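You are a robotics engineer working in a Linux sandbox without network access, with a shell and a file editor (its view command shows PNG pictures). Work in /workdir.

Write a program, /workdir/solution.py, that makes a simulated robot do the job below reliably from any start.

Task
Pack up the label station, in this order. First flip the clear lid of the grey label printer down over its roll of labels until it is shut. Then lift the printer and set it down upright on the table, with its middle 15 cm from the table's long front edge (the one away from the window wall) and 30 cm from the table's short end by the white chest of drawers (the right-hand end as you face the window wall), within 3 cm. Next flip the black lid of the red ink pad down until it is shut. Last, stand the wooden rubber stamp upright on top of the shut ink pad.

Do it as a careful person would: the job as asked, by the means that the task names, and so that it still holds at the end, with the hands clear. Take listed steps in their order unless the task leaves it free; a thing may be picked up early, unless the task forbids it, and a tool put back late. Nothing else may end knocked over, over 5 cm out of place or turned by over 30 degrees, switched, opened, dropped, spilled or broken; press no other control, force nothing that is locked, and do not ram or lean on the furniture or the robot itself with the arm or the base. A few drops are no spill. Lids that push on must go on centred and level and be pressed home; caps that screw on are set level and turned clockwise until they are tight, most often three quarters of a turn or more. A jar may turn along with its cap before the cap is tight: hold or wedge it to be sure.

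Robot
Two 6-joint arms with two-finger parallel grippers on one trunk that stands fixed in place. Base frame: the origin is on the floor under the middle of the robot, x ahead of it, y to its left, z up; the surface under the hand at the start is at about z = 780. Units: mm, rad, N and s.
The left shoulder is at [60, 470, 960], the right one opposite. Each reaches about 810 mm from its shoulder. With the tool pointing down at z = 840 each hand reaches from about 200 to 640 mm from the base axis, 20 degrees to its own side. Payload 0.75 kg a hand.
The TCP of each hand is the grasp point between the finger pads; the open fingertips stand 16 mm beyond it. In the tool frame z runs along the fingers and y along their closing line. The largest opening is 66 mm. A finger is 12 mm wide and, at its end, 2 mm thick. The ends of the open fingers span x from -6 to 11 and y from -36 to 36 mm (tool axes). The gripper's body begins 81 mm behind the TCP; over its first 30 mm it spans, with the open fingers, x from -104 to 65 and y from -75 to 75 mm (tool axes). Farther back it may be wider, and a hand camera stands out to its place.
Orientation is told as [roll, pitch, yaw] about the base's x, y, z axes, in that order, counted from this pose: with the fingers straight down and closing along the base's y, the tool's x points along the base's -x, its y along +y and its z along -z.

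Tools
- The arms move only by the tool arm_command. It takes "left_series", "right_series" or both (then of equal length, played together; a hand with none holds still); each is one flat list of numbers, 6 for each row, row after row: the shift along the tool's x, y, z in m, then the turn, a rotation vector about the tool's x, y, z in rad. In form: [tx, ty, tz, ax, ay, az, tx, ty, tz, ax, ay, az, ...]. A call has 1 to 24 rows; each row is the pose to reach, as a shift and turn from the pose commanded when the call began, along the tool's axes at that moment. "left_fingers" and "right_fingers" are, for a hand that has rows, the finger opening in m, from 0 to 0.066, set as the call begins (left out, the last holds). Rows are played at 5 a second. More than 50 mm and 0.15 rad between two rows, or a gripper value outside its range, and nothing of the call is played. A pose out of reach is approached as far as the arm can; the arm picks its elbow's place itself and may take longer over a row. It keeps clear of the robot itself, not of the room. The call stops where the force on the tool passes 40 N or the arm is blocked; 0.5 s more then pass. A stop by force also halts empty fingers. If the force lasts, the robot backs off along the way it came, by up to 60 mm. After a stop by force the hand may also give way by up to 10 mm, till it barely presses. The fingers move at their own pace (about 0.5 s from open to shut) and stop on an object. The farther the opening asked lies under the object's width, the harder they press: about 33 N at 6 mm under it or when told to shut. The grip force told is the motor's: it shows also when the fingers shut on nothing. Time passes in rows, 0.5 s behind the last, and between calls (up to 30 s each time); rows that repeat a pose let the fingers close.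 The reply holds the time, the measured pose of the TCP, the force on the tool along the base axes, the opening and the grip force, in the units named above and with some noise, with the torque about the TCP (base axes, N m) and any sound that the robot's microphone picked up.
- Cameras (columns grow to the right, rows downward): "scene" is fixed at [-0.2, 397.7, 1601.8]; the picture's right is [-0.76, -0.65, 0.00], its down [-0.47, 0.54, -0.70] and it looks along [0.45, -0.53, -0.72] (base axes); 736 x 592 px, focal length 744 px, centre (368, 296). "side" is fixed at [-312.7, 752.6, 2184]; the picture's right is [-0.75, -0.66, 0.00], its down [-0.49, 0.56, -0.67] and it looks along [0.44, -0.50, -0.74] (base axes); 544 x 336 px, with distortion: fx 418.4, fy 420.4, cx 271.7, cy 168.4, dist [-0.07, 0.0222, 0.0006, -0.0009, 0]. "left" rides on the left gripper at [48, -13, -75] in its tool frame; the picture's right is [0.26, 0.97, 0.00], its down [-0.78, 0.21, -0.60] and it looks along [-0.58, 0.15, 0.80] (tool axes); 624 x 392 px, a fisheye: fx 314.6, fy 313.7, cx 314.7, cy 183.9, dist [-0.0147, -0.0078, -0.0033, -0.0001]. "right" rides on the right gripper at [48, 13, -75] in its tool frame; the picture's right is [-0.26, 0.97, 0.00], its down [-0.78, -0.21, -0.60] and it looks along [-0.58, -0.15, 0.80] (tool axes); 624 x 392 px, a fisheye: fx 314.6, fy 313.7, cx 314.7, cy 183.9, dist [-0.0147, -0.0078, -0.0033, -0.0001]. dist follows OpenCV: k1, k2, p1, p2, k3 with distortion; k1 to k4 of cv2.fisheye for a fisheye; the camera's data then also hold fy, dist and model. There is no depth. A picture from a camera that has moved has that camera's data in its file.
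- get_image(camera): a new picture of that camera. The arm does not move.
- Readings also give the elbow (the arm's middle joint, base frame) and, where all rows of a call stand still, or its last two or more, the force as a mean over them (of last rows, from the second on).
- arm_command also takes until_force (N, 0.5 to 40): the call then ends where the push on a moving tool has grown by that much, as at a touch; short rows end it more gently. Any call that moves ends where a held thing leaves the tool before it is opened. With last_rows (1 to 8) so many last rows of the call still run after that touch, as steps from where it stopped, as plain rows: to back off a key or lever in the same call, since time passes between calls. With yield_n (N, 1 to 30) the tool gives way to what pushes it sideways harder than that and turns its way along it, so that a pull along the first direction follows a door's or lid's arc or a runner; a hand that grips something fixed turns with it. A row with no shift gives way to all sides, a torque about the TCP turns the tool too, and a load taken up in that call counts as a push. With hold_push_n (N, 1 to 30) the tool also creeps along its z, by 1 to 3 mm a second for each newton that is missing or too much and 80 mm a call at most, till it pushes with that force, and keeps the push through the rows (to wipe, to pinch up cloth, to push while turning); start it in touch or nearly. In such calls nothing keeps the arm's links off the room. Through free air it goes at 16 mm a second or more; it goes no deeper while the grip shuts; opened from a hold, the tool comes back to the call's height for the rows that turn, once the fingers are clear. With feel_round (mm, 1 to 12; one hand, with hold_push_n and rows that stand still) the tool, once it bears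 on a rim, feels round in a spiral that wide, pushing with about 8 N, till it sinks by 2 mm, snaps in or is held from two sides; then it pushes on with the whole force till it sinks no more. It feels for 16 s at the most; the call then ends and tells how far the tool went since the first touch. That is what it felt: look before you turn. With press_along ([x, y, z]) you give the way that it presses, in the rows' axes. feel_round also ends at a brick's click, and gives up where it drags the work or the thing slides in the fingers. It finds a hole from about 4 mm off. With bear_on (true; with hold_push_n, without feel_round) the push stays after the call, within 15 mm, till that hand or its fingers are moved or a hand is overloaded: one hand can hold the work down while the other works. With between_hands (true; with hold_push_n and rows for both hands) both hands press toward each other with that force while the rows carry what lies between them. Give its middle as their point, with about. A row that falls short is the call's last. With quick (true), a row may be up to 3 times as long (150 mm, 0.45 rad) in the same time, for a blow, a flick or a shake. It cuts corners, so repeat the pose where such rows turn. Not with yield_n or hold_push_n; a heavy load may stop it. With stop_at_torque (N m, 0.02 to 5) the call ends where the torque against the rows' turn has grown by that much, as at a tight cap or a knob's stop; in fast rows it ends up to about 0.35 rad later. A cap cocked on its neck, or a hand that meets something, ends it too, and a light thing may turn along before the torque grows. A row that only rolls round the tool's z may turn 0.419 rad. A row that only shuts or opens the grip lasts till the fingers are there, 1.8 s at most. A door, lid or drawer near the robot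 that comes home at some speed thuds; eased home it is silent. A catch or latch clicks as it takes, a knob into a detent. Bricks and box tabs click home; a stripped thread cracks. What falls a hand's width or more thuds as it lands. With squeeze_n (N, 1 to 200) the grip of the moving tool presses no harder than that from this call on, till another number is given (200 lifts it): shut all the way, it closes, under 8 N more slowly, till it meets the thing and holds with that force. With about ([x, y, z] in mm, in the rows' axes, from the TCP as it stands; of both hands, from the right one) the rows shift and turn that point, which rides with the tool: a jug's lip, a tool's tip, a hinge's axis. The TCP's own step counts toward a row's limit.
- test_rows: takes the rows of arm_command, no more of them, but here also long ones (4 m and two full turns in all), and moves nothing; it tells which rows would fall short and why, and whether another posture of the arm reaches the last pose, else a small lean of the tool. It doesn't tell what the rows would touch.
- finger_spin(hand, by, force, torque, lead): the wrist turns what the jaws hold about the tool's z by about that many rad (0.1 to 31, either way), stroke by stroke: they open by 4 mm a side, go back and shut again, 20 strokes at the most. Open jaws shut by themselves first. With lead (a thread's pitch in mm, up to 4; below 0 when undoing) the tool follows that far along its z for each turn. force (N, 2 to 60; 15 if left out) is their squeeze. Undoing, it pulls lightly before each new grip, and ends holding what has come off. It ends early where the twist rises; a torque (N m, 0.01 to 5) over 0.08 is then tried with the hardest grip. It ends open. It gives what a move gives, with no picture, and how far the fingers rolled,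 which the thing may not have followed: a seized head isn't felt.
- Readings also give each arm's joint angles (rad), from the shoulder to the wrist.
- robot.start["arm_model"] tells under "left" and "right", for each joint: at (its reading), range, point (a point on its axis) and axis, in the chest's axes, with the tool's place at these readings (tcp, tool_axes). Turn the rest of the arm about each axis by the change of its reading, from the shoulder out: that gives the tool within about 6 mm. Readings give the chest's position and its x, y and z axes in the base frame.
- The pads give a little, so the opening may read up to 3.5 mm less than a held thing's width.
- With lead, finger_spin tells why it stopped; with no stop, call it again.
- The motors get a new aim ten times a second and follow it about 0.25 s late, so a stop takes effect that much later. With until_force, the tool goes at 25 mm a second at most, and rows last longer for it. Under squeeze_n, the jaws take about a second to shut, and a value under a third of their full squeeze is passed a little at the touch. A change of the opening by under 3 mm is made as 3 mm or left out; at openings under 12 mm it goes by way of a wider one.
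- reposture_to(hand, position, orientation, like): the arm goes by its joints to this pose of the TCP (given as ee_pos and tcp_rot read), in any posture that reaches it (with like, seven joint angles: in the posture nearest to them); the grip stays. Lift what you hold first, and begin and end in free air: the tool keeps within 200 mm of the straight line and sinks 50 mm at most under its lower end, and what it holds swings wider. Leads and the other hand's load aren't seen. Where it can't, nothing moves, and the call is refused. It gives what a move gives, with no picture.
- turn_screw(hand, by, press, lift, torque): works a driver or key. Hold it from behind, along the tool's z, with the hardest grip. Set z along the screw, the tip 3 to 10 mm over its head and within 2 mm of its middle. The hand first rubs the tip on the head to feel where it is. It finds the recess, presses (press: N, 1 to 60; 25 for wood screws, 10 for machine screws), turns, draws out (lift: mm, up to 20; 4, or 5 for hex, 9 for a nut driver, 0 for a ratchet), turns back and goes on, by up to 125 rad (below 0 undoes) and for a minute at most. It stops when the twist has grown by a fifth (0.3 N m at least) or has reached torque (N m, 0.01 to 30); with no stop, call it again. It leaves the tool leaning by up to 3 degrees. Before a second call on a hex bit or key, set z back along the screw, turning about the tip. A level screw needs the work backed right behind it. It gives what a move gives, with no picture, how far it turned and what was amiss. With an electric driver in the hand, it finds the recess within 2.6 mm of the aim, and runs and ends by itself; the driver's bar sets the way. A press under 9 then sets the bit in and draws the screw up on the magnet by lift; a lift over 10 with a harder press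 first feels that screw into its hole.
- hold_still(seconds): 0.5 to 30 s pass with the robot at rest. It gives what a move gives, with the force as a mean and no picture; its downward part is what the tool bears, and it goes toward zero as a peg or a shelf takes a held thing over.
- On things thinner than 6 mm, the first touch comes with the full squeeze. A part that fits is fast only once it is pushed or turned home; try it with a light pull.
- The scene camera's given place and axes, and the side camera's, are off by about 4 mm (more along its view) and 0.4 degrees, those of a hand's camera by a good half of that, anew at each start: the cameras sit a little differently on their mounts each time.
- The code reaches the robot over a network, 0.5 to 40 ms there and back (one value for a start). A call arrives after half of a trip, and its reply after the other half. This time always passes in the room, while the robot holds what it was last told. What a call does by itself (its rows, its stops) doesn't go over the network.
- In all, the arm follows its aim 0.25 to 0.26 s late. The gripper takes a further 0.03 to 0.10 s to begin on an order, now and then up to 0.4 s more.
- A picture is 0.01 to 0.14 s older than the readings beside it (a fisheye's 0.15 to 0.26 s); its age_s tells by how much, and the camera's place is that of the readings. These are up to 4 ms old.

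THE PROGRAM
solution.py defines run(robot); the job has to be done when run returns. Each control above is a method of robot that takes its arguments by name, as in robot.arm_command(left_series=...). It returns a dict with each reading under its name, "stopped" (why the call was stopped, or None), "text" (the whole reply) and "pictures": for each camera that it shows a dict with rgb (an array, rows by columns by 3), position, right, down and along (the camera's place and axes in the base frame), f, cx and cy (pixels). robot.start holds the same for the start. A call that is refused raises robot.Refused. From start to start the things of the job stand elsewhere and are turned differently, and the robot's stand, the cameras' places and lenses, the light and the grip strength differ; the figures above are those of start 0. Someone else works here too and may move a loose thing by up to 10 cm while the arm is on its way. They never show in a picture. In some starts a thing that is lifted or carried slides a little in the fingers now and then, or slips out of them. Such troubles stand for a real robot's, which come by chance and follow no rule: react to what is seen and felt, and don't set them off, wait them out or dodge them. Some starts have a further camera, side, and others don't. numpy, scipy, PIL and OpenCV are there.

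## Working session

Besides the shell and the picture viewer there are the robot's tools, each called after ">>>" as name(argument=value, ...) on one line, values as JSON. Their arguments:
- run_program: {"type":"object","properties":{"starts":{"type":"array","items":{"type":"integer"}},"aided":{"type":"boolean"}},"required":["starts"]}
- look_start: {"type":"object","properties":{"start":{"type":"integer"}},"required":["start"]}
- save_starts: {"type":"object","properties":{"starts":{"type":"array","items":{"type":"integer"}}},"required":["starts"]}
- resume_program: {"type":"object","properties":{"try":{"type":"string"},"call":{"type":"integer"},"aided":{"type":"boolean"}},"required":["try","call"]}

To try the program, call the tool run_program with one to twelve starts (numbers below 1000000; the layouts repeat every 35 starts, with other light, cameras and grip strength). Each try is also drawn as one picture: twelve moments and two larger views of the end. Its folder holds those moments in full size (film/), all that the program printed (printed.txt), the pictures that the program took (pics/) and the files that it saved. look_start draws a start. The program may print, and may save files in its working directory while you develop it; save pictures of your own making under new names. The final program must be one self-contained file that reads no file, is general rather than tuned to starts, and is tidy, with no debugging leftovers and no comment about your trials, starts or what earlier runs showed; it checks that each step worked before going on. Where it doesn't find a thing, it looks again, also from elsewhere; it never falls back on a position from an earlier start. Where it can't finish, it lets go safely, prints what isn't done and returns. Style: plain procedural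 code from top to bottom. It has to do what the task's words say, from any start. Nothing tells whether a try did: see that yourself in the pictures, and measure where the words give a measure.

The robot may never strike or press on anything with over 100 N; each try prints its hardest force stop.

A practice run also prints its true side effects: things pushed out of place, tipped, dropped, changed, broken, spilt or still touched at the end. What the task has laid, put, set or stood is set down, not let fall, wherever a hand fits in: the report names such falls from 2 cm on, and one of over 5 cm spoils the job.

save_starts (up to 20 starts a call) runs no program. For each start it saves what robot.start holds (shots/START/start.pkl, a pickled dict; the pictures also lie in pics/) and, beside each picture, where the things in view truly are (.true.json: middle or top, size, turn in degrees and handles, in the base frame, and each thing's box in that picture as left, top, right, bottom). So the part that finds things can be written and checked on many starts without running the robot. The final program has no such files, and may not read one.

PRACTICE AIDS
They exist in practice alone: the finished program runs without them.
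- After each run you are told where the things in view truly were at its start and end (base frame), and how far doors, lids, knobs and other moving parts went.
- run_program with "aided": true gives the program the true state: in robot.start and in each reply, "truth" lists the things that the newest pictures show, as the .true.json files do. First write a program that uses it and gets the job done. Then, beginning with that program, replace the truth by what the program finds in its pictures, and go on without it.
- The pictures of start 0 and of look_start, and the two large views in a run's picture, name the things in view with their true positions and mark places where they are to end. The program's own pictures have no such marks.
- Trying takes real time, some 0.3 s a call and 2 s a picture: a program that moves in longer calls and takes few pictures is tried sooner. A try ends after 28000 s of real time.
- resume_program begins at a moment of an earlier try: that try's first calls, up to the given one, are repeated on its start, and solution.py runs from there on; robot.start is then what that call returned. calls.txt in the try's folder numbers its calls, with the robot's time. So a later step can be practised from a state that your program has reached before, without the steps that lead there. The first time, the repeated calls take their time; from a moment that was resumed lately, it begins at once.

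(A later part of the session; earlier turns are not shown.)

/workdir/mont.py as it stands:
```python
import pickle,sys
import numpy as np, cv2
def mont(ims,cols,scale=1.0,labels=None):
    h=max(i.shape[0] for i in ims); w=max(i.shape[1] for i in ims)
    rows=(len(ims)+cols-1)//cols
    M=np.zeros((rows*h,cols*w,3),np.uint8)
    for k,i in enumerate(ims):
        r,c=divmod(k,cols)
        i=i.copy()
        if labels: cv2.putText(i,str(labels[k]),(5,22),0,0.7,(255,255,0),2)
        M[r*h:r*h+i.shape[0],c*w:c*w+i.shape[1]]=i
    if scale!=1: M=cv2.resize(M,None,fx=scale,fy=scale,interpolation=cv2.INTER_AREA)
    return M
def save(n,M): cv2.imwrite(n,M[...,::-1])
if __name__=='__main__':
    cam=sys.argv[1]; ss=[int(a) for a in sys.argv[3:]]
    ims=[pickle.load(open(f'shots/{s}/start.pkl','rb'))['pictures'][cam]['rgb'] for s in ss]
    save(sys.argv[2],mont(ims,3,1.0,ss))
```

View /workdir/v/a.png

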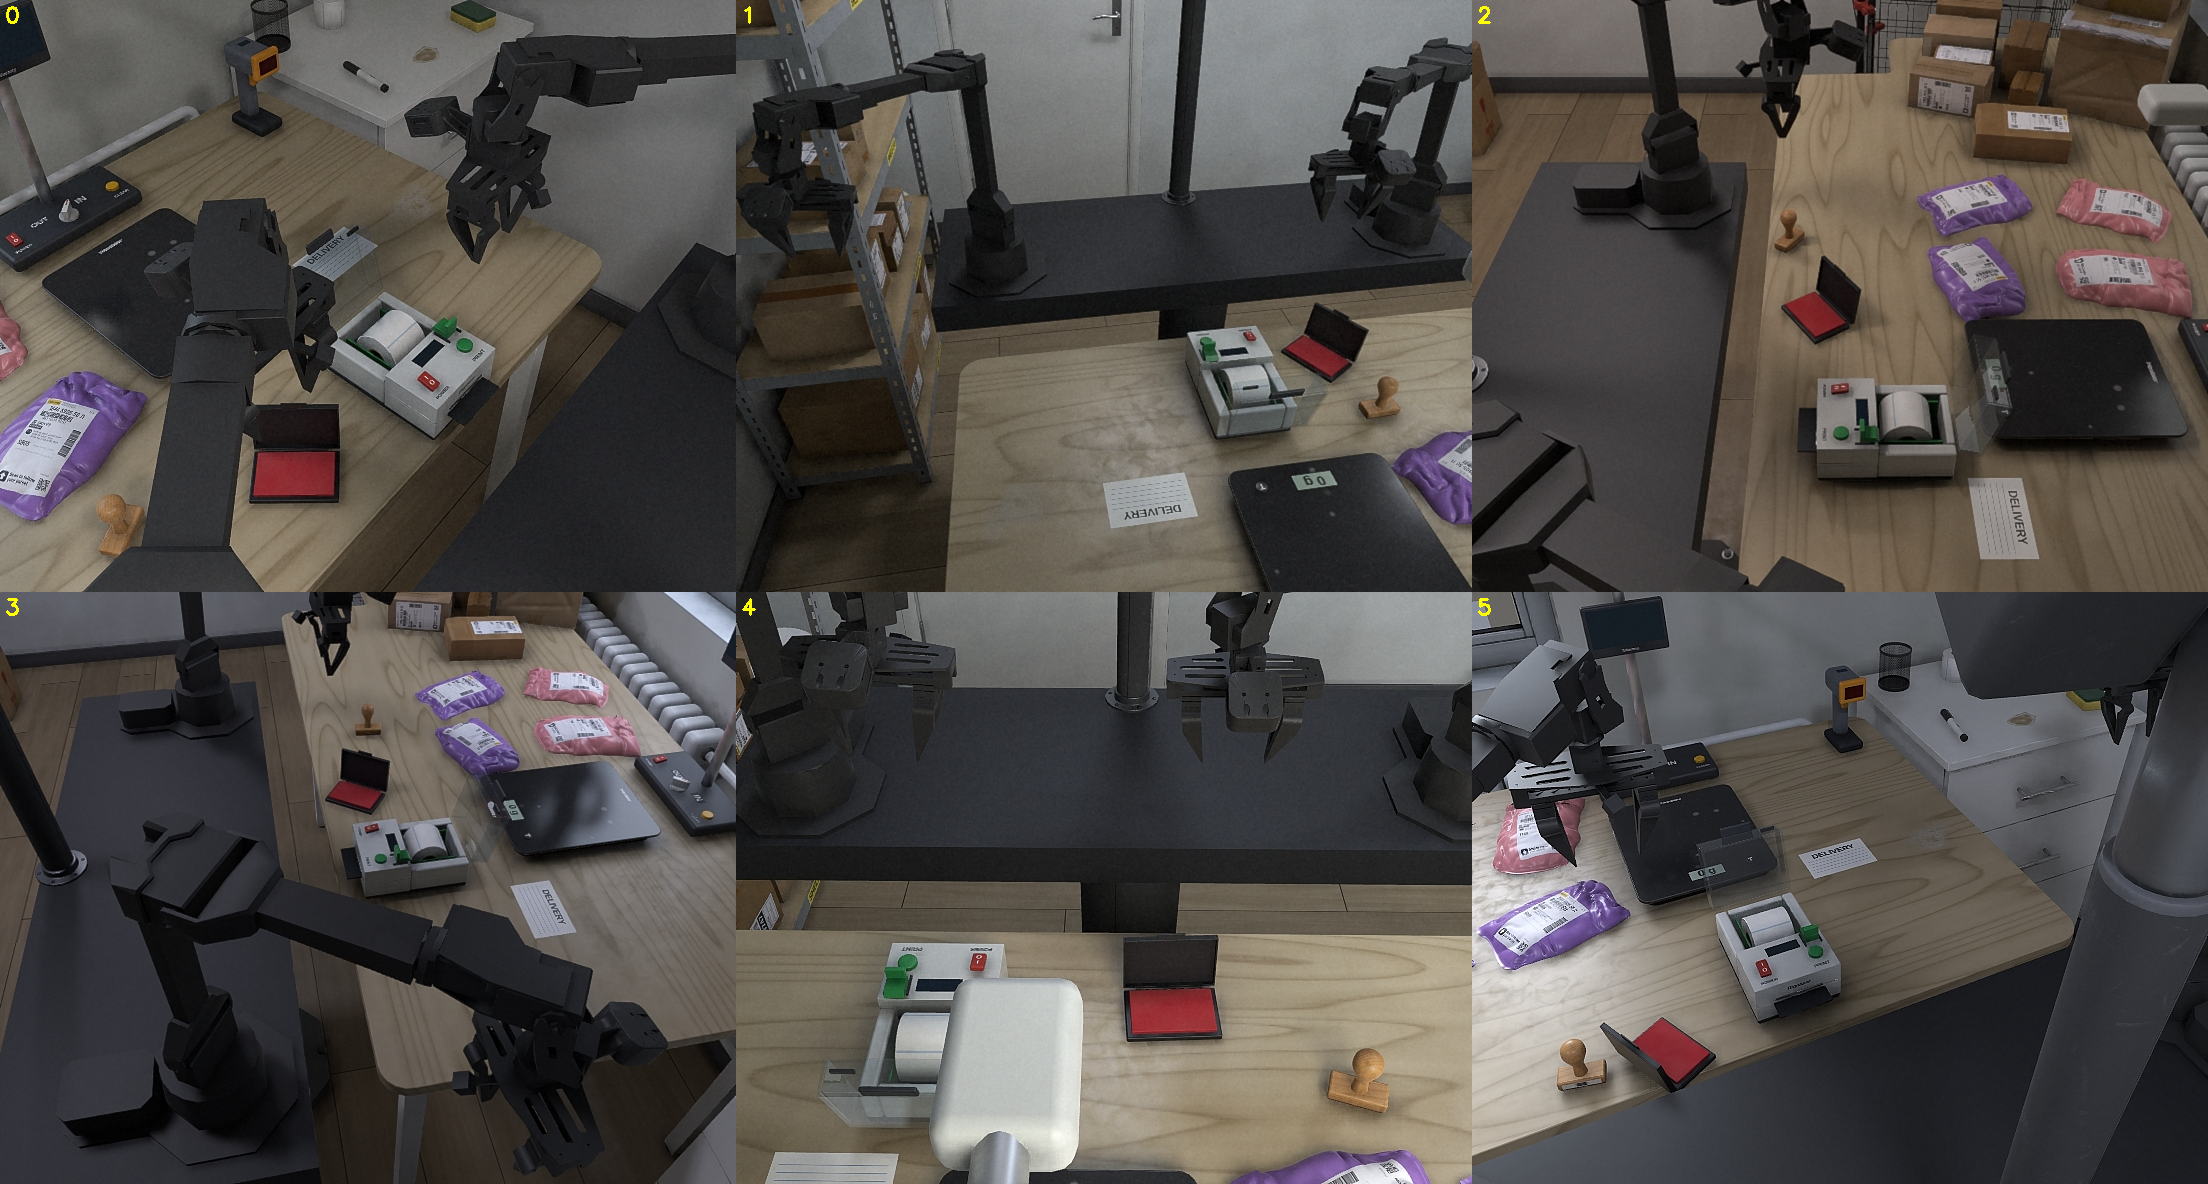

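View /workdir/v/b.png

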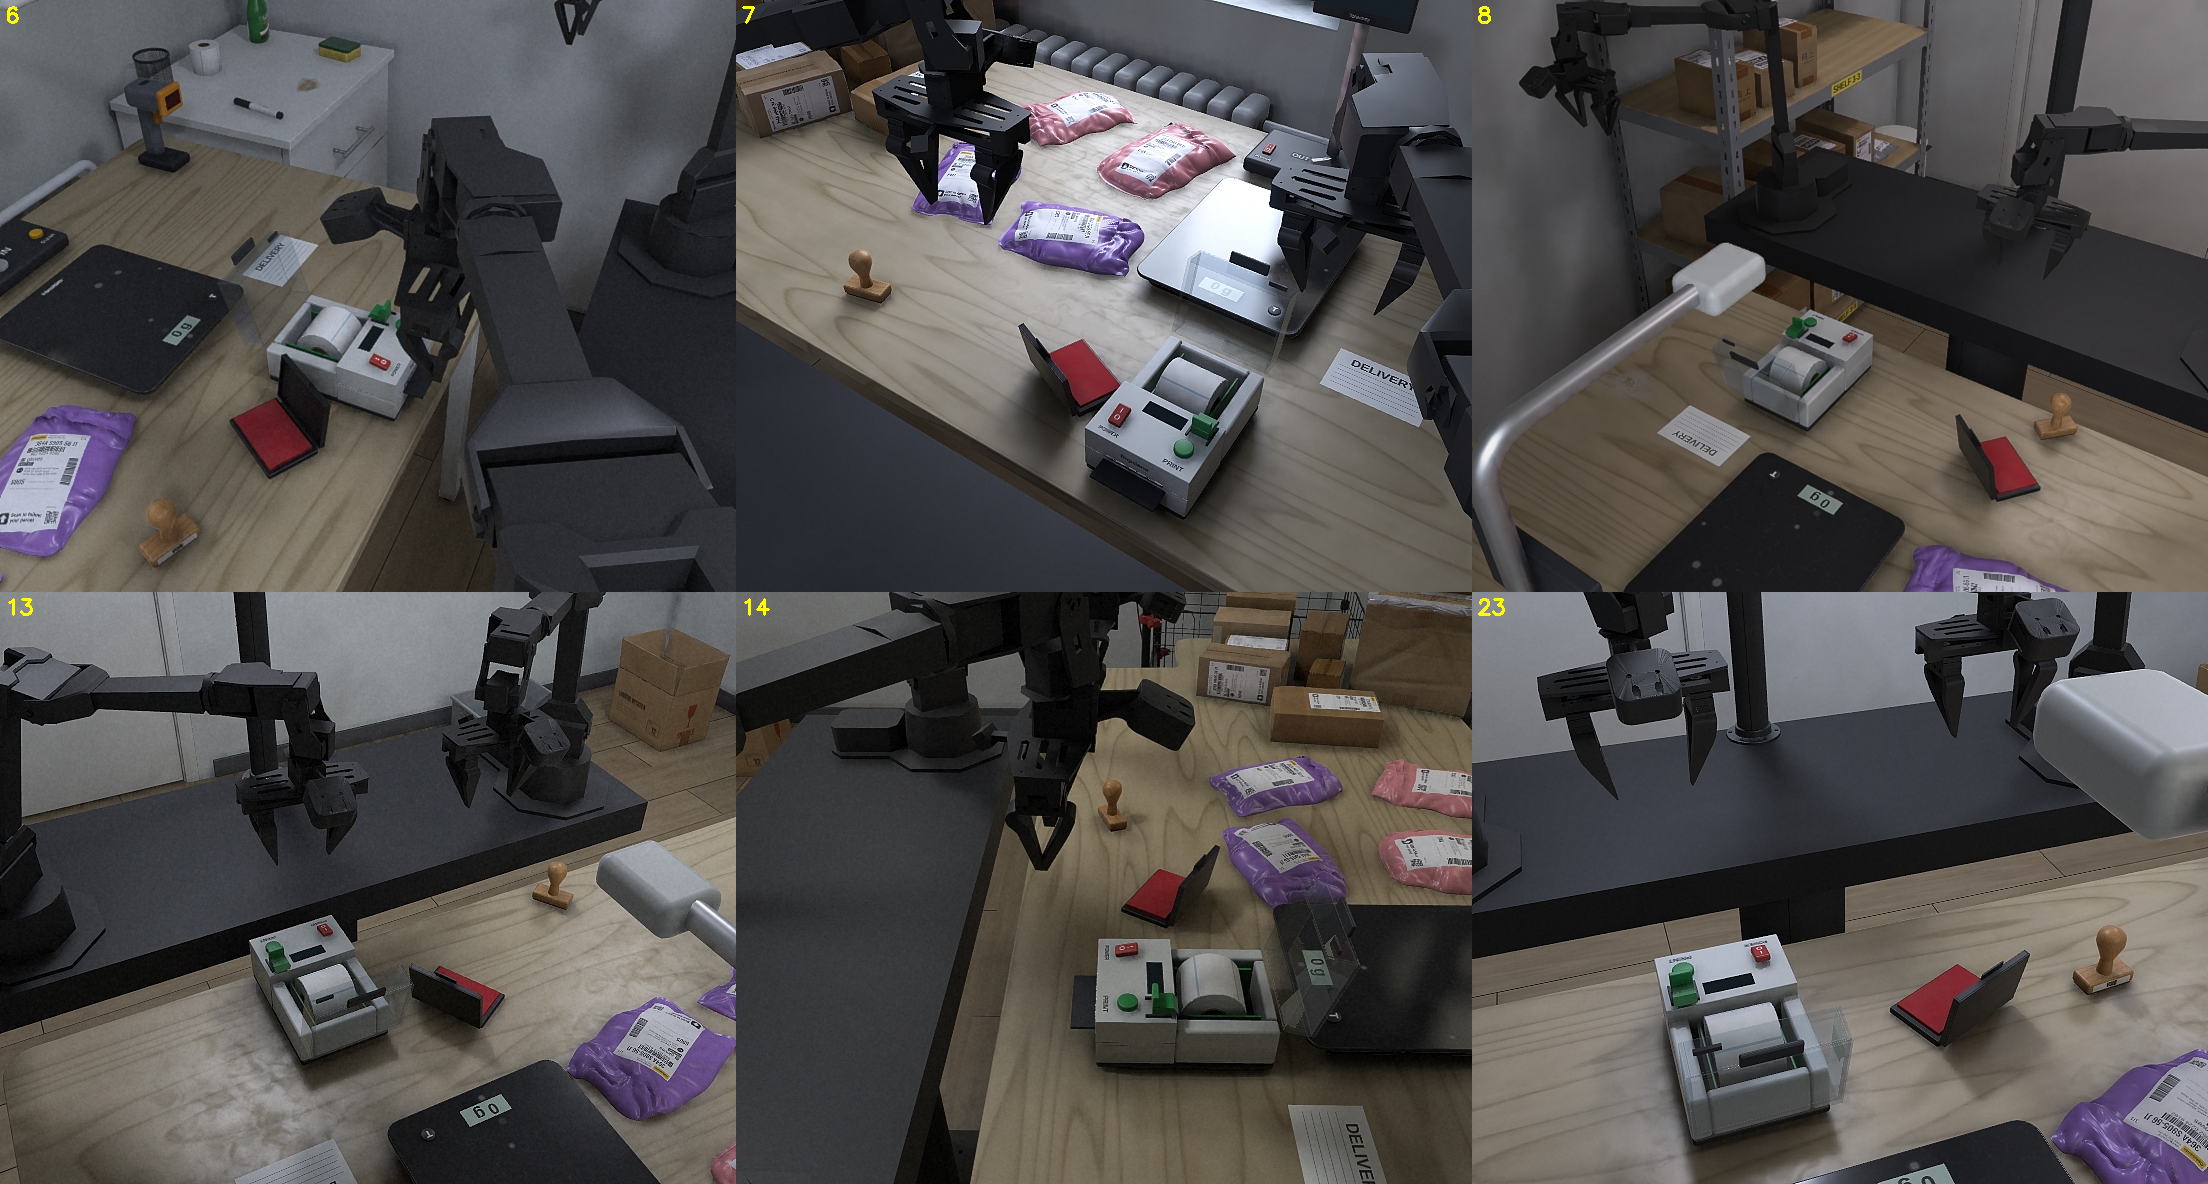

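```bash
cd /workdir; cat > crop.py <<'E'
import pickle,json,sys
import numpy as np, cv2
from mont import *
name=sys.argv[1].split(','); out=sys.argv[2]
ims=[];L=[]
for s in sys.argv[3:]:
    im=pickle.load(open(f'shots/{s}/start.pkl','rb'))['pictures']['scene']['rgb']
    T={t['name']:t for t in json.load(open(f'shots/{s}/pics/000_scene.true.json'))['things']}
    b=np.array([T[n]['box'] for n in name if n in T]); 
    c=np.array([b[:,0].min()+b[:,2].max(),b[:,1].min()+b[:,3].max()])/2; r=max(b[:,2].max()-b[:,0].min(),b[:,3].max()-b[:,1].min())/2+8
    k=300/r
    A=np.array([[k,0,300-k*c[0]],[0,k,300-k*c[1]]])
    w=cv2.warpAffine(im,A,(600,600),flags=cv2.INTER_CUBIC)
    w=(255*(w/255.)**0.7).astype(np.uint8)
    ims.append(w);L.append(s)
save(out,mont(ims,3,1,L))
E
python3 crop.py "label printer,printer lid" v/a.png 7 14 23 36 39 31; python3 crop.py "ink pad,ink pad lid" v/b.png 7 14 23 4 39 31;  python3 crop.py "rubber stamp" v/c.png 7 14 23 
```

```text
(no output)
```

View /workdir/v/a.png

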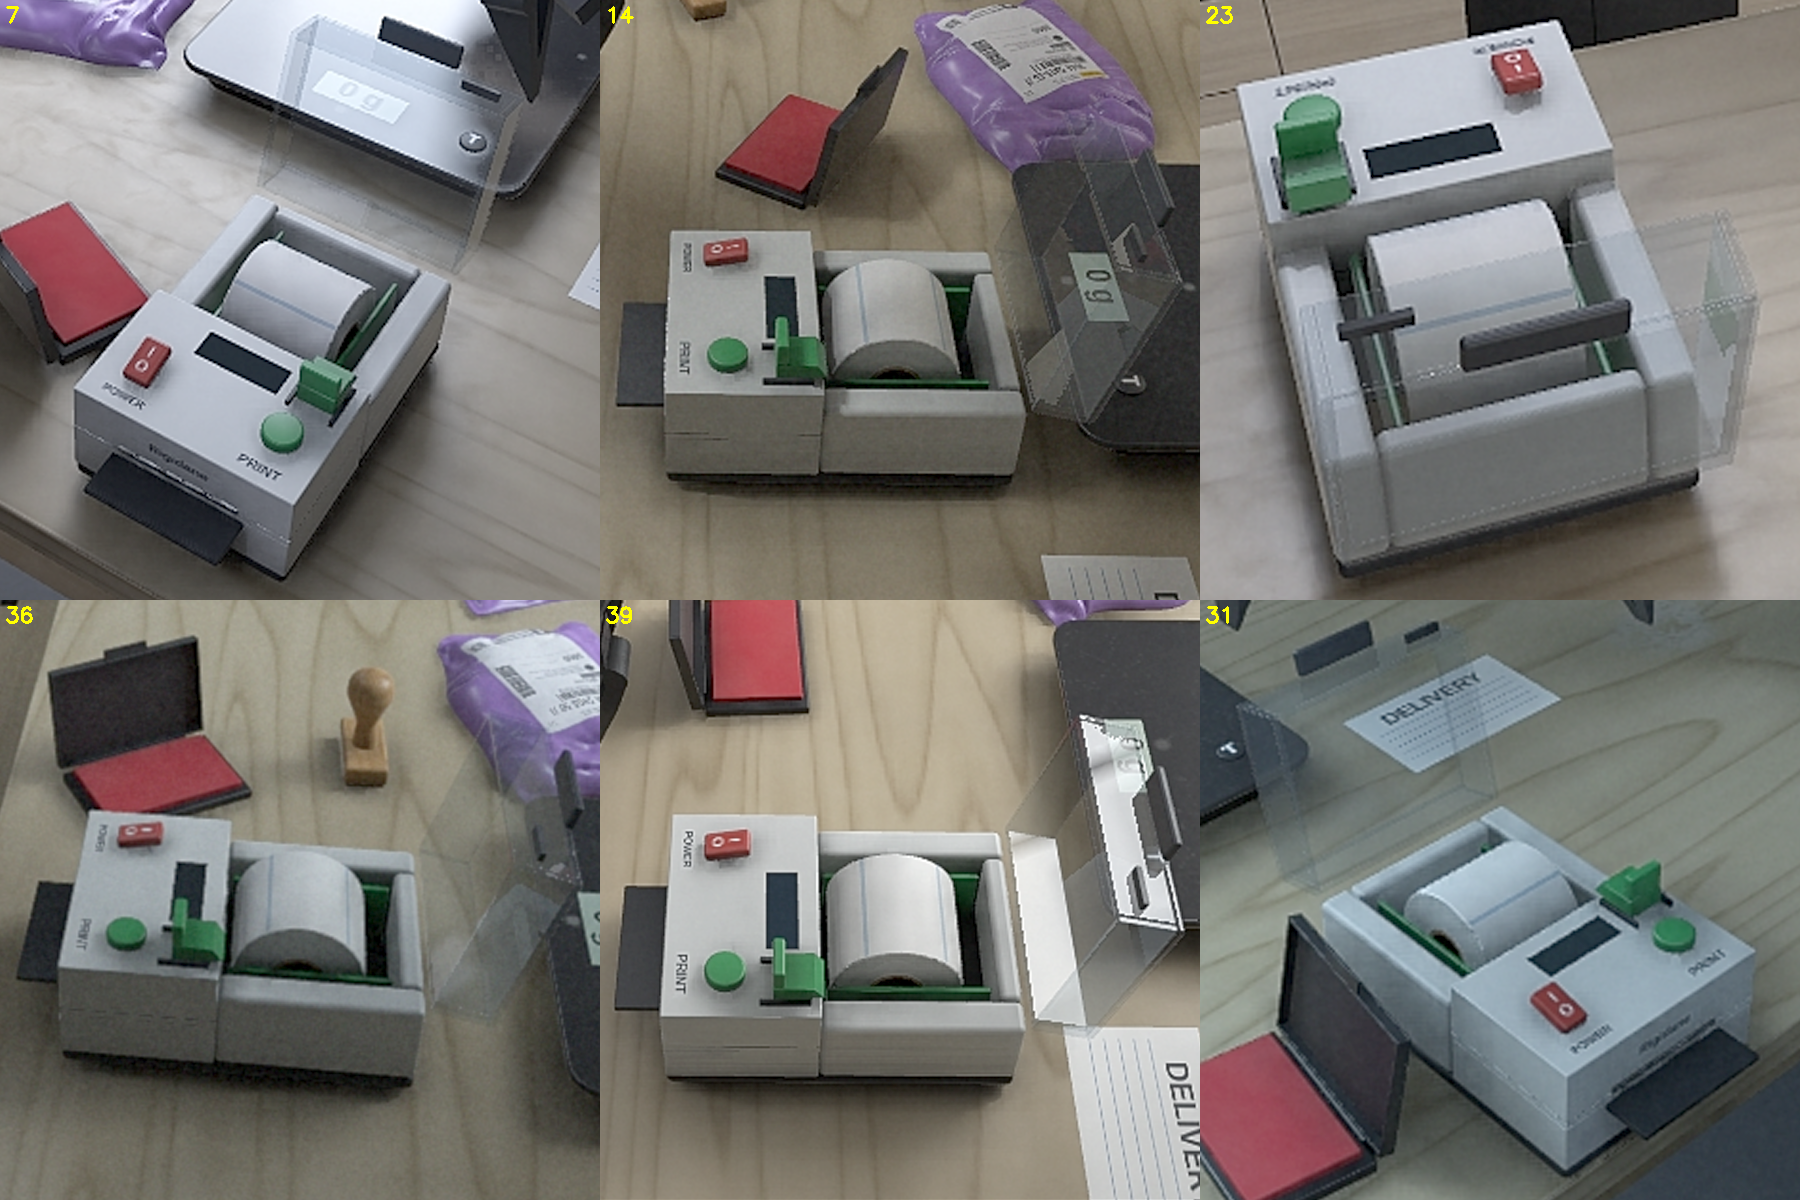

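View /workdir/v/b.png

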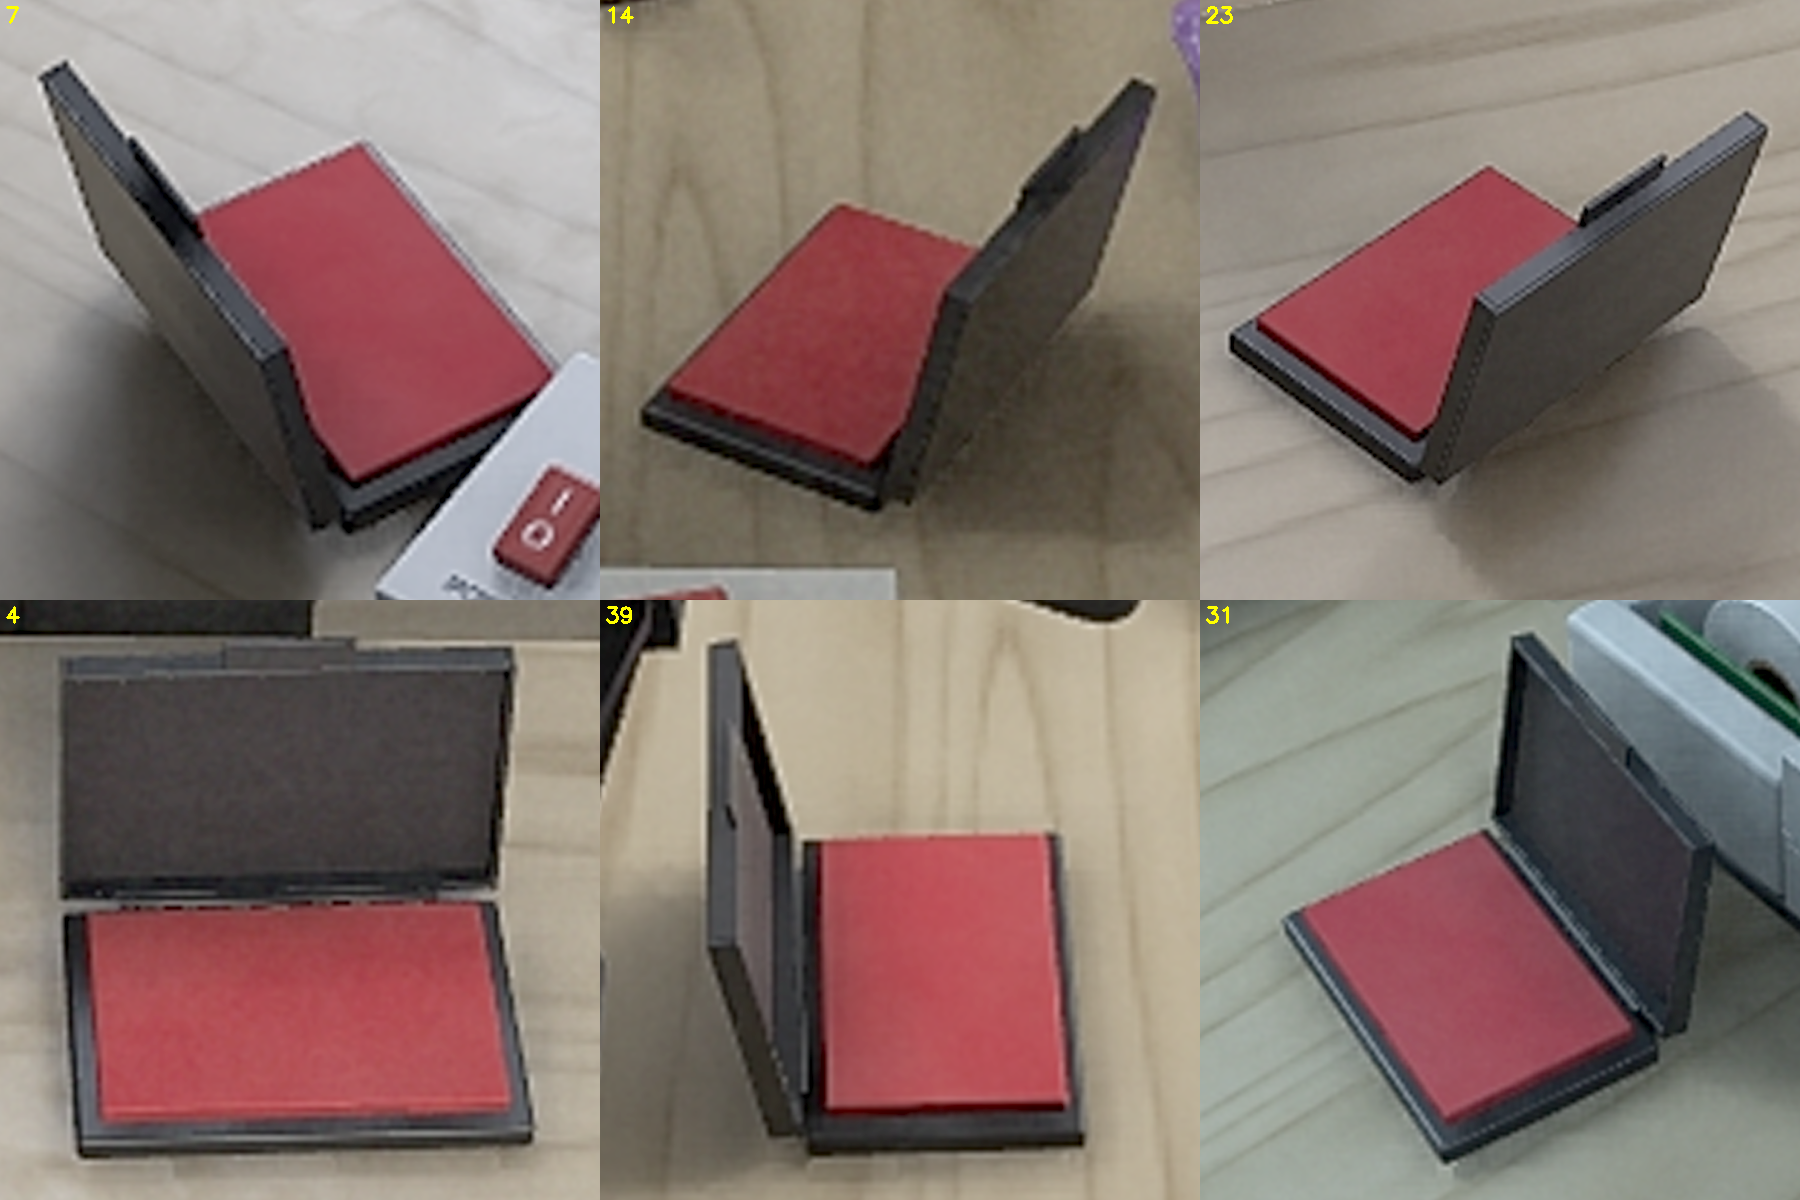

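View /workdir/v/c.png

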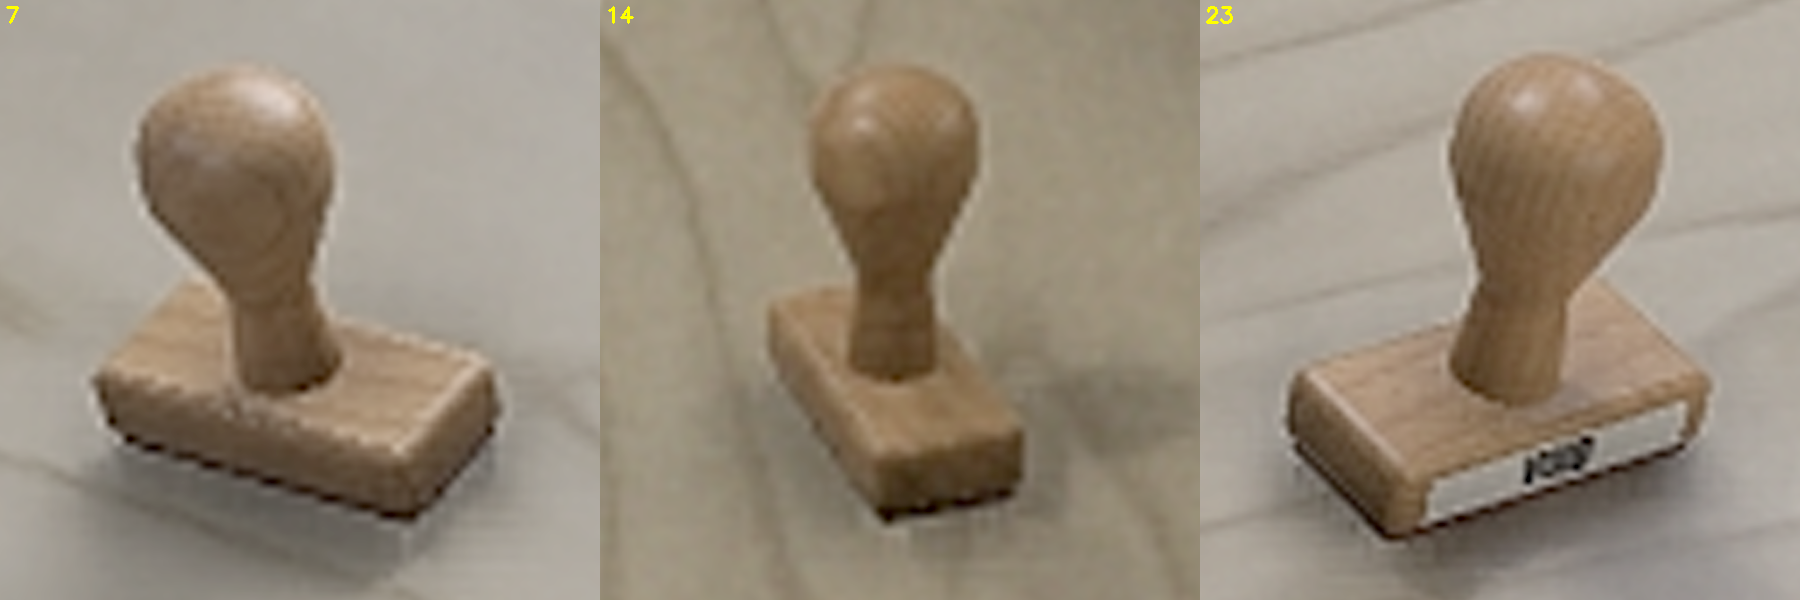

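```bash
cd /workdir; cat > solution.py <<'E'
import numpy as np, time
def run(robot):
    print([m for m in dir(robot) if not m.startswith('_')])
    r=robot.arm_command(left_series=[0,0,0,0,0,0])
    print(r['text']); print(list(r.keys()), list(r['pictures']))
    r=robot.arm_command(left_series=[0,0,0.02,0,0,0, 0,0,0.04,0,0,0],left_fingers=0.0)
    print(r['text']); print(list(r['pictures']))
    r=robot.hold_still(seconds=1)
    print(r['text']); print(list(r['pictures']))
    r=robot.test_rows(left_series=[-0.3,-0.3,0.0,0,0,0])
    print(r['text'])
    r=robot.reposture_to(hand='right',position=[400,-400,950],orientation=[0,0,0])
    print(r['text'])
    r=robot.get_image(camera='right')
    print(r['text']); print(list(r.keys()), list(r['pictures']))
    r=robot.reposture_to(hand='right',position=[400,-400,830],orientation=[0,0,0])
    print(r['text'])
    r=robot.arm_command(right_series=[0,0,0,0,0,0]*3,right_fingers=0.0)
    print(r['text'])
    r=robot.arm_command(right_series=sum([[0,0,0.005*i,0,0,0] for i in range(1,13)],[]),until_force=8)
    print(r['text'])
    for k in range(4):
        r=robot.arm_command(right_series=[0,0,0.004,0,0,0]*3)
        print(r['text'])
    r=robot.arm_command(right_series=[0,0,-0.04,0,0,0]*3)
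    print(r['text'])
E
```

```text
(no output)
```

>>> run_program(starts=[0], aided=true)

```text
start 0: the program ran to its end; ended at 15 s after 14 calls; force stops 1, the hardest at 48 N; side effects: none; picture: runs/003_start0/film.png
truly, at the start (base frame, mm): printer lid middle [517.0, -136.0, 890.0], turned to 105.0 degrees (shut 0.0, open 105.0); label printer middle [369.0, -136.0, 820.0], turned -90.0 degrees; sorting table top [706.0, 258.0, 780.0], turned -90.0 degrees; ink pad lid middle [421.0, 45.0, 822.0], turned to 100.3 degrees (shut 0.0, open 178.0); rubber stamp middle [492.0, 267.0, 819.0], turned 118.0 degrees; ink pad middle [389.0, 82.0, 787.0], turned -139.0 degrees; print key middle [321.0, -176.0, 858.0], slid to -0.0 (shut 0.0, open 3.0); printer lid latch middle [356.0, -181.0, 864.0], slid to -0.0 (shut 0.0, open 6.0); printer power switch middle [320.0, -96.0, 859.0], turned to -12.0 degrees (shut -12.0, open 12.0); label roll middle [413.0, -136.0, 828.0], turned 0.0 degrees; parcel scale tare button middle [655.0, -101.0, 809.0], slid to -0.0 (shut 0.0, open 2.0); delivery card middle [630.0, -260.0, 780.0], turned -90.0 degrees; mailing bag middle [665.0, 241.0, 793.0], turned -164.0 degrees
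truly, at the end (base frame, mm): printer lid middle [517.0, -136.0, 890.0], turned to 105.0 degrees (shut 0.0, open 105.0); label printer middle [369.0, -136.0, 820.0], turned -90.0 degrees; sorting table top [706.0, 258.0, 780.0], turned -90.0 degrees; ink pad lid middle [421.0, 45.0, 822.0], turned to 100.3 degrees (shut 0.0, open 178.0); rubber stamp middle [492.0, 267.0, 819.0], turned 118.0 degrees; ink pad middle [389.0, 82.0, 787.0], turned -139.0 degrees; printer lid latch middle [356.0, -181.0, 864.0], slid to -0.0 (shut 0.0, open 6.0); print key middle [321.0, -176.0, 858.0], slid to -0.0 (shut 0.0, open 3.0); label roll middle [413.0, -136.0, 828.0], turned 0.0 degrees; delivery card middle [630.0, -260.0, 780.0], turned -90.0 degrees; printer power switch middle [320.0, -96.0, 859.0], turned to -12.0 degrees (shut -12.0, open 12.0); parcel scale tare button middle [655.0, -101.0, 809.0], slid to -0.0 (shut 0.0, open 2.0); mailing bag middle [665.0, 241.0, 793.0], turned -164.0 degrees
truly, parts that move: printer lid turns from 0 (shut) to 105 (open) degrees: 105 at the start, 105 to 105 on the way, 105 at the end; ink pad lid turns from 0 (shut) to 178 (open) degrees: 100.3 at the start, 100.3 to 100.3 on the way, 100.3 at the end; print key slides from 0 (shut) to 3 (open) mm: -0 at the start, -0 to -0 on the way, -0 at the end; printer lid latch slides from 0 (shut) to 6 (open) mm: -0 at the start, -0 to -0 on the way, -0 at the end; printer power switch turns from -12 (shut) to 12 (open) degrees: -12 at the start, -12 to -12 on the way, -12 at the end; parcel scale tare button slides from 0 (shut) to 2 (open) mm: -0 at the start, -0 to -0 on the way, -0 at the end
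24, 0.89]
left_elbow: [138.0, 372.9, 1239.0]
right_ee_pos: [400.1, -399.9, 795.9]
right_tcp_rot: [0.0, 0.003, 0.0]
right_ft_force: [-8.6, 0.0, 32.3]
right_mean force: [-7.48, -0.51, 31.11]
right_wrist_torque: [-0.17, 0.99, 0.03]
right_grip_width: 0.0
right_gripper_force: 25.5
right_joint angles: [0.202, 0.33, 0.0, 2.108, 0.002, 0.707, 0.201]
right_elbow: [211.0, -439.1, 1223.9]
right joints allow a turn about the tool's z of: [2.793, -3.142]
chest position: [-0.8, 0.3, 959.9]
chest axes: [[1.0, 0.0, 0.0008], [0.0, 1.0, -0.0004], [-0.0008, 0.0004, 1.0]]
time: 14.3
left_ee_pos: [325.1, 141.8, 1022.4]
left_tcp_rot: [0.009, 0.004, 0.0]
left_ft_force: [0.0, 0.5, -0.6]
left_mean force: [-0.37, 0.52, -1.22]
left_wrist_torque: [-0.17, -0.07, -0.02]
left_grip_width: 0.0
left_gripper_force: 22.9
left_joint angles: [0.892, 0.223, 0.0, 1.405, -0.002, 1.524, 0.89]
left_elbow: [138.0, 372.9, 1239.0]
right_ee_pos: [400.1, -399.1, 796.1]
right_tcp_rot: [0.003, 0.0, -0.002]
right_ft_force: [2.3, 0.1, 5.4]
right_mean force: [-10.1, -0.95, 39.12]
right_wrist_torque: [0.04, -0.12, -0.07]
right_grip_width: 0.2
right_gripper_force: 0.2
right_joint angles: [0.204, 0.328, 0.0, 2.11, 0.005, 0.703, 0.201]
right_elbow: [210.0, -439.1, 1225.0]
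right joints allow a turn about the tool's z of: [2.793, -3.142]
chest position: [0.1, 0.1, 960.0]
chest axes: [[1.0, 0.0001, 0.0001], [-0.0001, 1.0, -0.0001], [-0.0001, 0.0001, 1.0]]
stops so far: 1, the hardest at 48 N
stopped in row 3 (right hand): the force on the tool passed its limit at 48 N (the readings are from after the stop); the commanded pose is now the measured one
time: 15.5
left_ee_pos: [325.1, 141.8, 1022.4]
left_tcp_rot: [0.009, 0.004, 0.0]
left_ft_force: [-0.8, 2.1, -0.3]
left_mean force: [-0.49, 0.58, -0.58]
left_wrist_torque: [-0.15, -0.06, -0.02]
left_grip_width: 0.0
left_gripper_force: 22.1
left_joint angles: [0.892, 0.223, 0.0, 1.405, -0.002, 1.524, 0.89]
left_elbow: [138.0, 372.9, 1239.0]
right_ee_pos: [395.6, -400.3, 826.2]
right_tcp_rot: [-0.002, 0.021, -0.002]
right_ft_force: [0.3, 1.0, -9.6]
right_mean force: [-0.43, 0.51, -9.47]
right_wrist_torque: [0.14, -0.41, -0.13]
right_grip_width: 0.0
right_gripper_force: 0.1
right_joint angles: [0.202, 0.253, 0.0, 2.093, 0.005, 0.819, 0.201]
right_elbow: [190.2, -442.9, 1235.0]
right joints allow a turn about the tool's z of: [2.793, -3.142]
chest position: [0.1, 0.0, 960.0]
chest axes: [[1.0, 0.0, 0.0], [0.0, 1.0, 0.0], [0.0, 0.0, 1.0]]
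stops so far: 1, the hardest at 48 N
```

```bash
cd /workdir; ls runs/003_start0 runs/003_start0/*/; cat runs/003_start0/calls.txt; head -48 runs/003_start0/printed.txt | cut -c1-600; echo ......;  grep -v -E "^(left_|chest|right_elbow|right joints)" runs/003_start0/printed.txt | tail -n +22 | cut -c1-400
```

```text
runs/003_start0:
calls.txt
film
film.png
pics
printed.txt
solution.py

runs/003_start0/film/:
00_0s.png
01_0s.png
02_6s.png
03_6s.png
04_6s.png
05_6s.png
06_11s.png
07_11s.png
08_11s.png
09_11s.png
10_15s.png
11_15s.png

runs/003_start0/pics/:
000_left.json
000_left.png
000_right.json
000_right.png
000_scene.json
000_scene.png
000_side.json
000_side.png
006_right.json
006_right.png
1 0.8 s arm_command
2 1.7 s arm_command
3 3.2 s hold_still
4 3.3 s test_rows
5 4.8 s reposture_to
6 4.8 s get_image
7 6.0 s reposture_to
8 7.5 s arm_command
9 9.9 s arm_command
10 11.0 s arm_command
11 12.2 s arm_command
12 13.3 s arm_command
13 14.3 s arm_command
14 15.5 s arm_command
['Refused', 'start']
time: 0.8
left_ee_pos: [324.5, 142.5, 1059.9]
left_tcp_rot: [0.01, 0.007, -0.002]
left_ft_force: [-5.1, 5.9, -6.2]
left_mean force: [-3.71, 4.75, -3.8]
left_wrist_torque: [-0.29, -0.2, -0.01]
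left_grip_width: 65.9
left_gripper_force: 0.1
left_joint angles: [0.892, 0.223, 0.0, 1.281, -0.002, 1.651, 0.89]
left_elbow: [138.0, 372.9, 1239.0]
right_ee_pos: [307.6, -176.3, 1061.3]
right_tcp_rot: [-0.005, 0.005, 0.002]
right_ft_force: [-2.3, -2.2, -3.1]
right_mean force: [-1.6, -2.42, -1.85]
right_wrist_torque: [0.28, -0.08, 0.01]
right_grip_width: 65.9
right_gripper_force: 0.1
right_joint angles: [0.871, 0.089, 0.0, 1.457, 0.0, 1.604, 0.867]
right_elbow: [115.1, -404.1, 1254.0]
left joints allow a turn about the tool's z of: [3.84, -2.094]
chest position: [-0.0, -0.1, 960.0]
chest axes: [[1.0, 0.0, 0.0], [0.0, 1.0, 0.0], [0.0, 0.0, 1.0]]
['stopped', 'text', 'time', 'left_ee_pos', 'left_tcp_rot', 'left_ft_force', 'left_mean force', 'left_wrist_torque', 'left_grip_width', 'left_gripper_force', 'left_joint angles', 'left_elbow', 'right_ee_pos', 'right_tcp_rot', 'right_ft_force', 'right_mean force', 'right_wrist_torque', 'right_grip_width', 'right_gripper_force', 'right_joint angles', 'right_elbow', "left joints allow a turn about the tool's z of", 'chest position', 'chest axes', 'truth', 'pictures'] []
time: 1.7
left_ee_pos: [325.6, 141.6, 1026.2]
left_tcp_rot: [0.007, 0.002, 0.0]
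left_ft_force: [3.3, -3.3, 5.4]
left_wrist_torque: [0.22, 0.22, -0.02]
left_grip_width: 0.0
left_gripper_force: 22.7
left_joint angles: [0.892, 0.222, 0.0, 1.395, -0.002, 1.532, 0.89]
left_elbow: [138.0, 372.9, 1239.0]
right_ee_pos: [307.6, -176.2, 1061.4]
right_tcp_rot: [-0.005, 0.005, 0.002]
right_ft_force: [-1.9, -2.6, -2.5]
right_wrist_torque: [0.23, -0.08, 0.01]
right_grip_width: 65.9
right_gripper_force: 0.0
right_joint angles: [0.871, 0.089, 0.0, 1.457, 0.0, 1.604, 0.867]
right_elbow: [115.1, -404.1, 1254.0]
left joints allow a turn about the tool's z of: [3.84, -2.094]
chest position: [-0.0, -0.1, 960.0]
chest axes: [[1.0, 0.0, 0.0], [0.0, 1.0, 0.0], [0.0, 0.0, 1.0]]
[]
time: 3.2
left_ee_pos: [325.6, 141.4, 1023.5]
left_tcp_rot: [0.007, 0.002, 0.0]
......
[]
time: 3.2
right_ee_pos: [307.6, -176.2, 1061.5]
right_tcp_rot: [-0.005, 0.005, 0.002]
right_ft_force: [-1.7, -2.4, -1.7]
right_mean force: [-1.71, -2.67, -2.46]
right_wrist_torque: [0.26, -0.09, 0.01]
right_grip_width: 65.9
right_gripper_force: 0.0
right_joint angles: [0.871, 0.089, 0.0, 1.457, 0.0, 1.604, 0.867]
[]
left hand would fall short: row 1 (row 1: the arm is stretched; short by 303.0 mm and 0.0 rad; no clear posture reaches the last pose from here)
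time: 4.8
right_ee_pos: [398.4, -398.9, 939.3]
right_tcp_rot: [-0.005, 0.035, 0.0]
right_ft_force: [14.5, 2.9, 0.2]
right_wrist_torque: [0.02, 0.4, -0.08]
right_grip_width: 65.9
right_gripper_force: 0.0
right_joint angles: [0.206, 0.058, 0.0, 1.915, 0.002, 1.206, 0.204]
taken
['stopped', 'text', 'taken', 'truth', 'pictures'] ['right']
time: 6.0
right_ee_pos: [399.6, -399.6, 830.9]
right_tcp_rot: [0.0, 0.002, 0.0]
right_ft_force: [2.0, 1.1, 6.5]
right_wrist_torque: [0.01, 0.36, -0.1]
right_grip_width: 65.9
right_gripper_force: 0.1
right_joint angles: [0.204, 0.243, 0.0, 2.087, 0.002, 0.815, 0.202]
time: 7.5
right_ee_pos: [398.9, -399.8, 828.5]
right_tcp_rot: [0.0, 0.007, 0.0]
right_ft_force: [-6.9, -0.8, 2.9]
right_mean force: [-4.15, -0.31, 3.32]
right_wrist_torque: [0.08, -0.42, -0.06]
right_grip_width: 0.0
right_gripper_force: 25.6
right_joint angles: [0.204, 0.248, 0.0, 2.089, 0.002, 0.812, 0.202]
time: 9.9
right_ee_pos: [399.8, -399.7, 796.1]
right_tcp_rot: [0.0, 0.007, 0.0]
right_ft_force: [2.8, 1.5, 4.0]
right_wrist_torque: [0.04, -0.21, 0.04]
right_grip_width: 0.0
right_gripper_force: 26.3
right_joint angles: [0.202, 0.332, 0.0, 2.107, 0.002, 0.712, 0.202]
stopped in row 9 (right hand): the force on the tool changed by as much as was asked; the commanded pose now lies on the row's line, as far along as the tool got
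time: 11.0
right_ee_pos: [399.8, -399.7, 796.1]
right_tcp_rot: [0.0, 0.007, -0.002]
right_ft_force: [-0.4, 1.1, 9.1]
right_mean force: [-0.38, 1.28, 8.7]
right_wrist_torque: [-0.2, 0.57, 0.01]
right_grip_width: 0.0
right_gripper_force: 26.1
right_joint angles: [0.202, 0.332, 0.0, 2.107, 0.002, 0.712, 0.202]
time: 12.2
right_ee_pos: [400.0, -399.8, 796.0]
right_tcp_rot: [0.0, 0.005, 0.0]
right_ft_force: [-3.4, 0.2, 19.6]
right_mean force: [-3.83, 0.52, 19.79]
right_wrist_torque: [-0.18, 0.78, 0.01]
right_grip_width: 0.0
right_gripper_force: 26.2
right_joint angles: [0.202, 0.332, 0.0, 2.107, 0.002, 0.709, 0.201]
time: 13.3
right_ee_pos: [400.1, -399.9, 795.9]
right_tcp_rot: [0.0, 0.003, 0.0]
right_ft_force: [-8.6, 0.0, 32.3]
right_mean force: [-7.48, -0.51, 31.11]
right_wrist_torque: [-0.17, 0.99, 0.03]
right_grip_width: 0.0
right_gripper_force: 25.5
right_joint angles: [0.202, 0.33, 0.0, 2.108, 0.002, 0.707, 0.201]
time: 14.3
right_ee_pos: [400.1, -399.1, 796.1]
right_tcp_rot: [0.003, 0.0, -0.002]
right_ft_force: [2.3, 0.1, 5.4]
right_mean force: [-10.1, -0.95, 39.12]
right_wrist_torque: [0.04, -0.12, -0.07]
right_grip_width: 0.2
right_gripper_force: 0.2
right_joint angles: [0.204, 0.328, 0.0, 2.11, 0.005, 0.703, 0.201]
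stops so far: 1, the hardest at 48 N
stopped in row 3 (right hand): the force on the tool passed its limit at 48 N (the readings are from after the stop); the commanded pose is now the measured one
time: 15.5
right_ee_pos: [395.6, -400.3, 826.2]
right_tcp_rot: [-0.002, 0.021, -0.002]
right_ft_force: [0.3, 1.0, -9.6]
right_mean force: [-0.43, 0.51, -9.47]
right_wrist_torque: [0.14, -0.41, -0.13]
right_grip_width: 0.0
right_gripper_force: 0.1
right_joint angles: [0.202, 0.253, 0.0, 2.093, 0.005, 0.819, 0.201]
stops so far: 1, the hardest at 48 N
```

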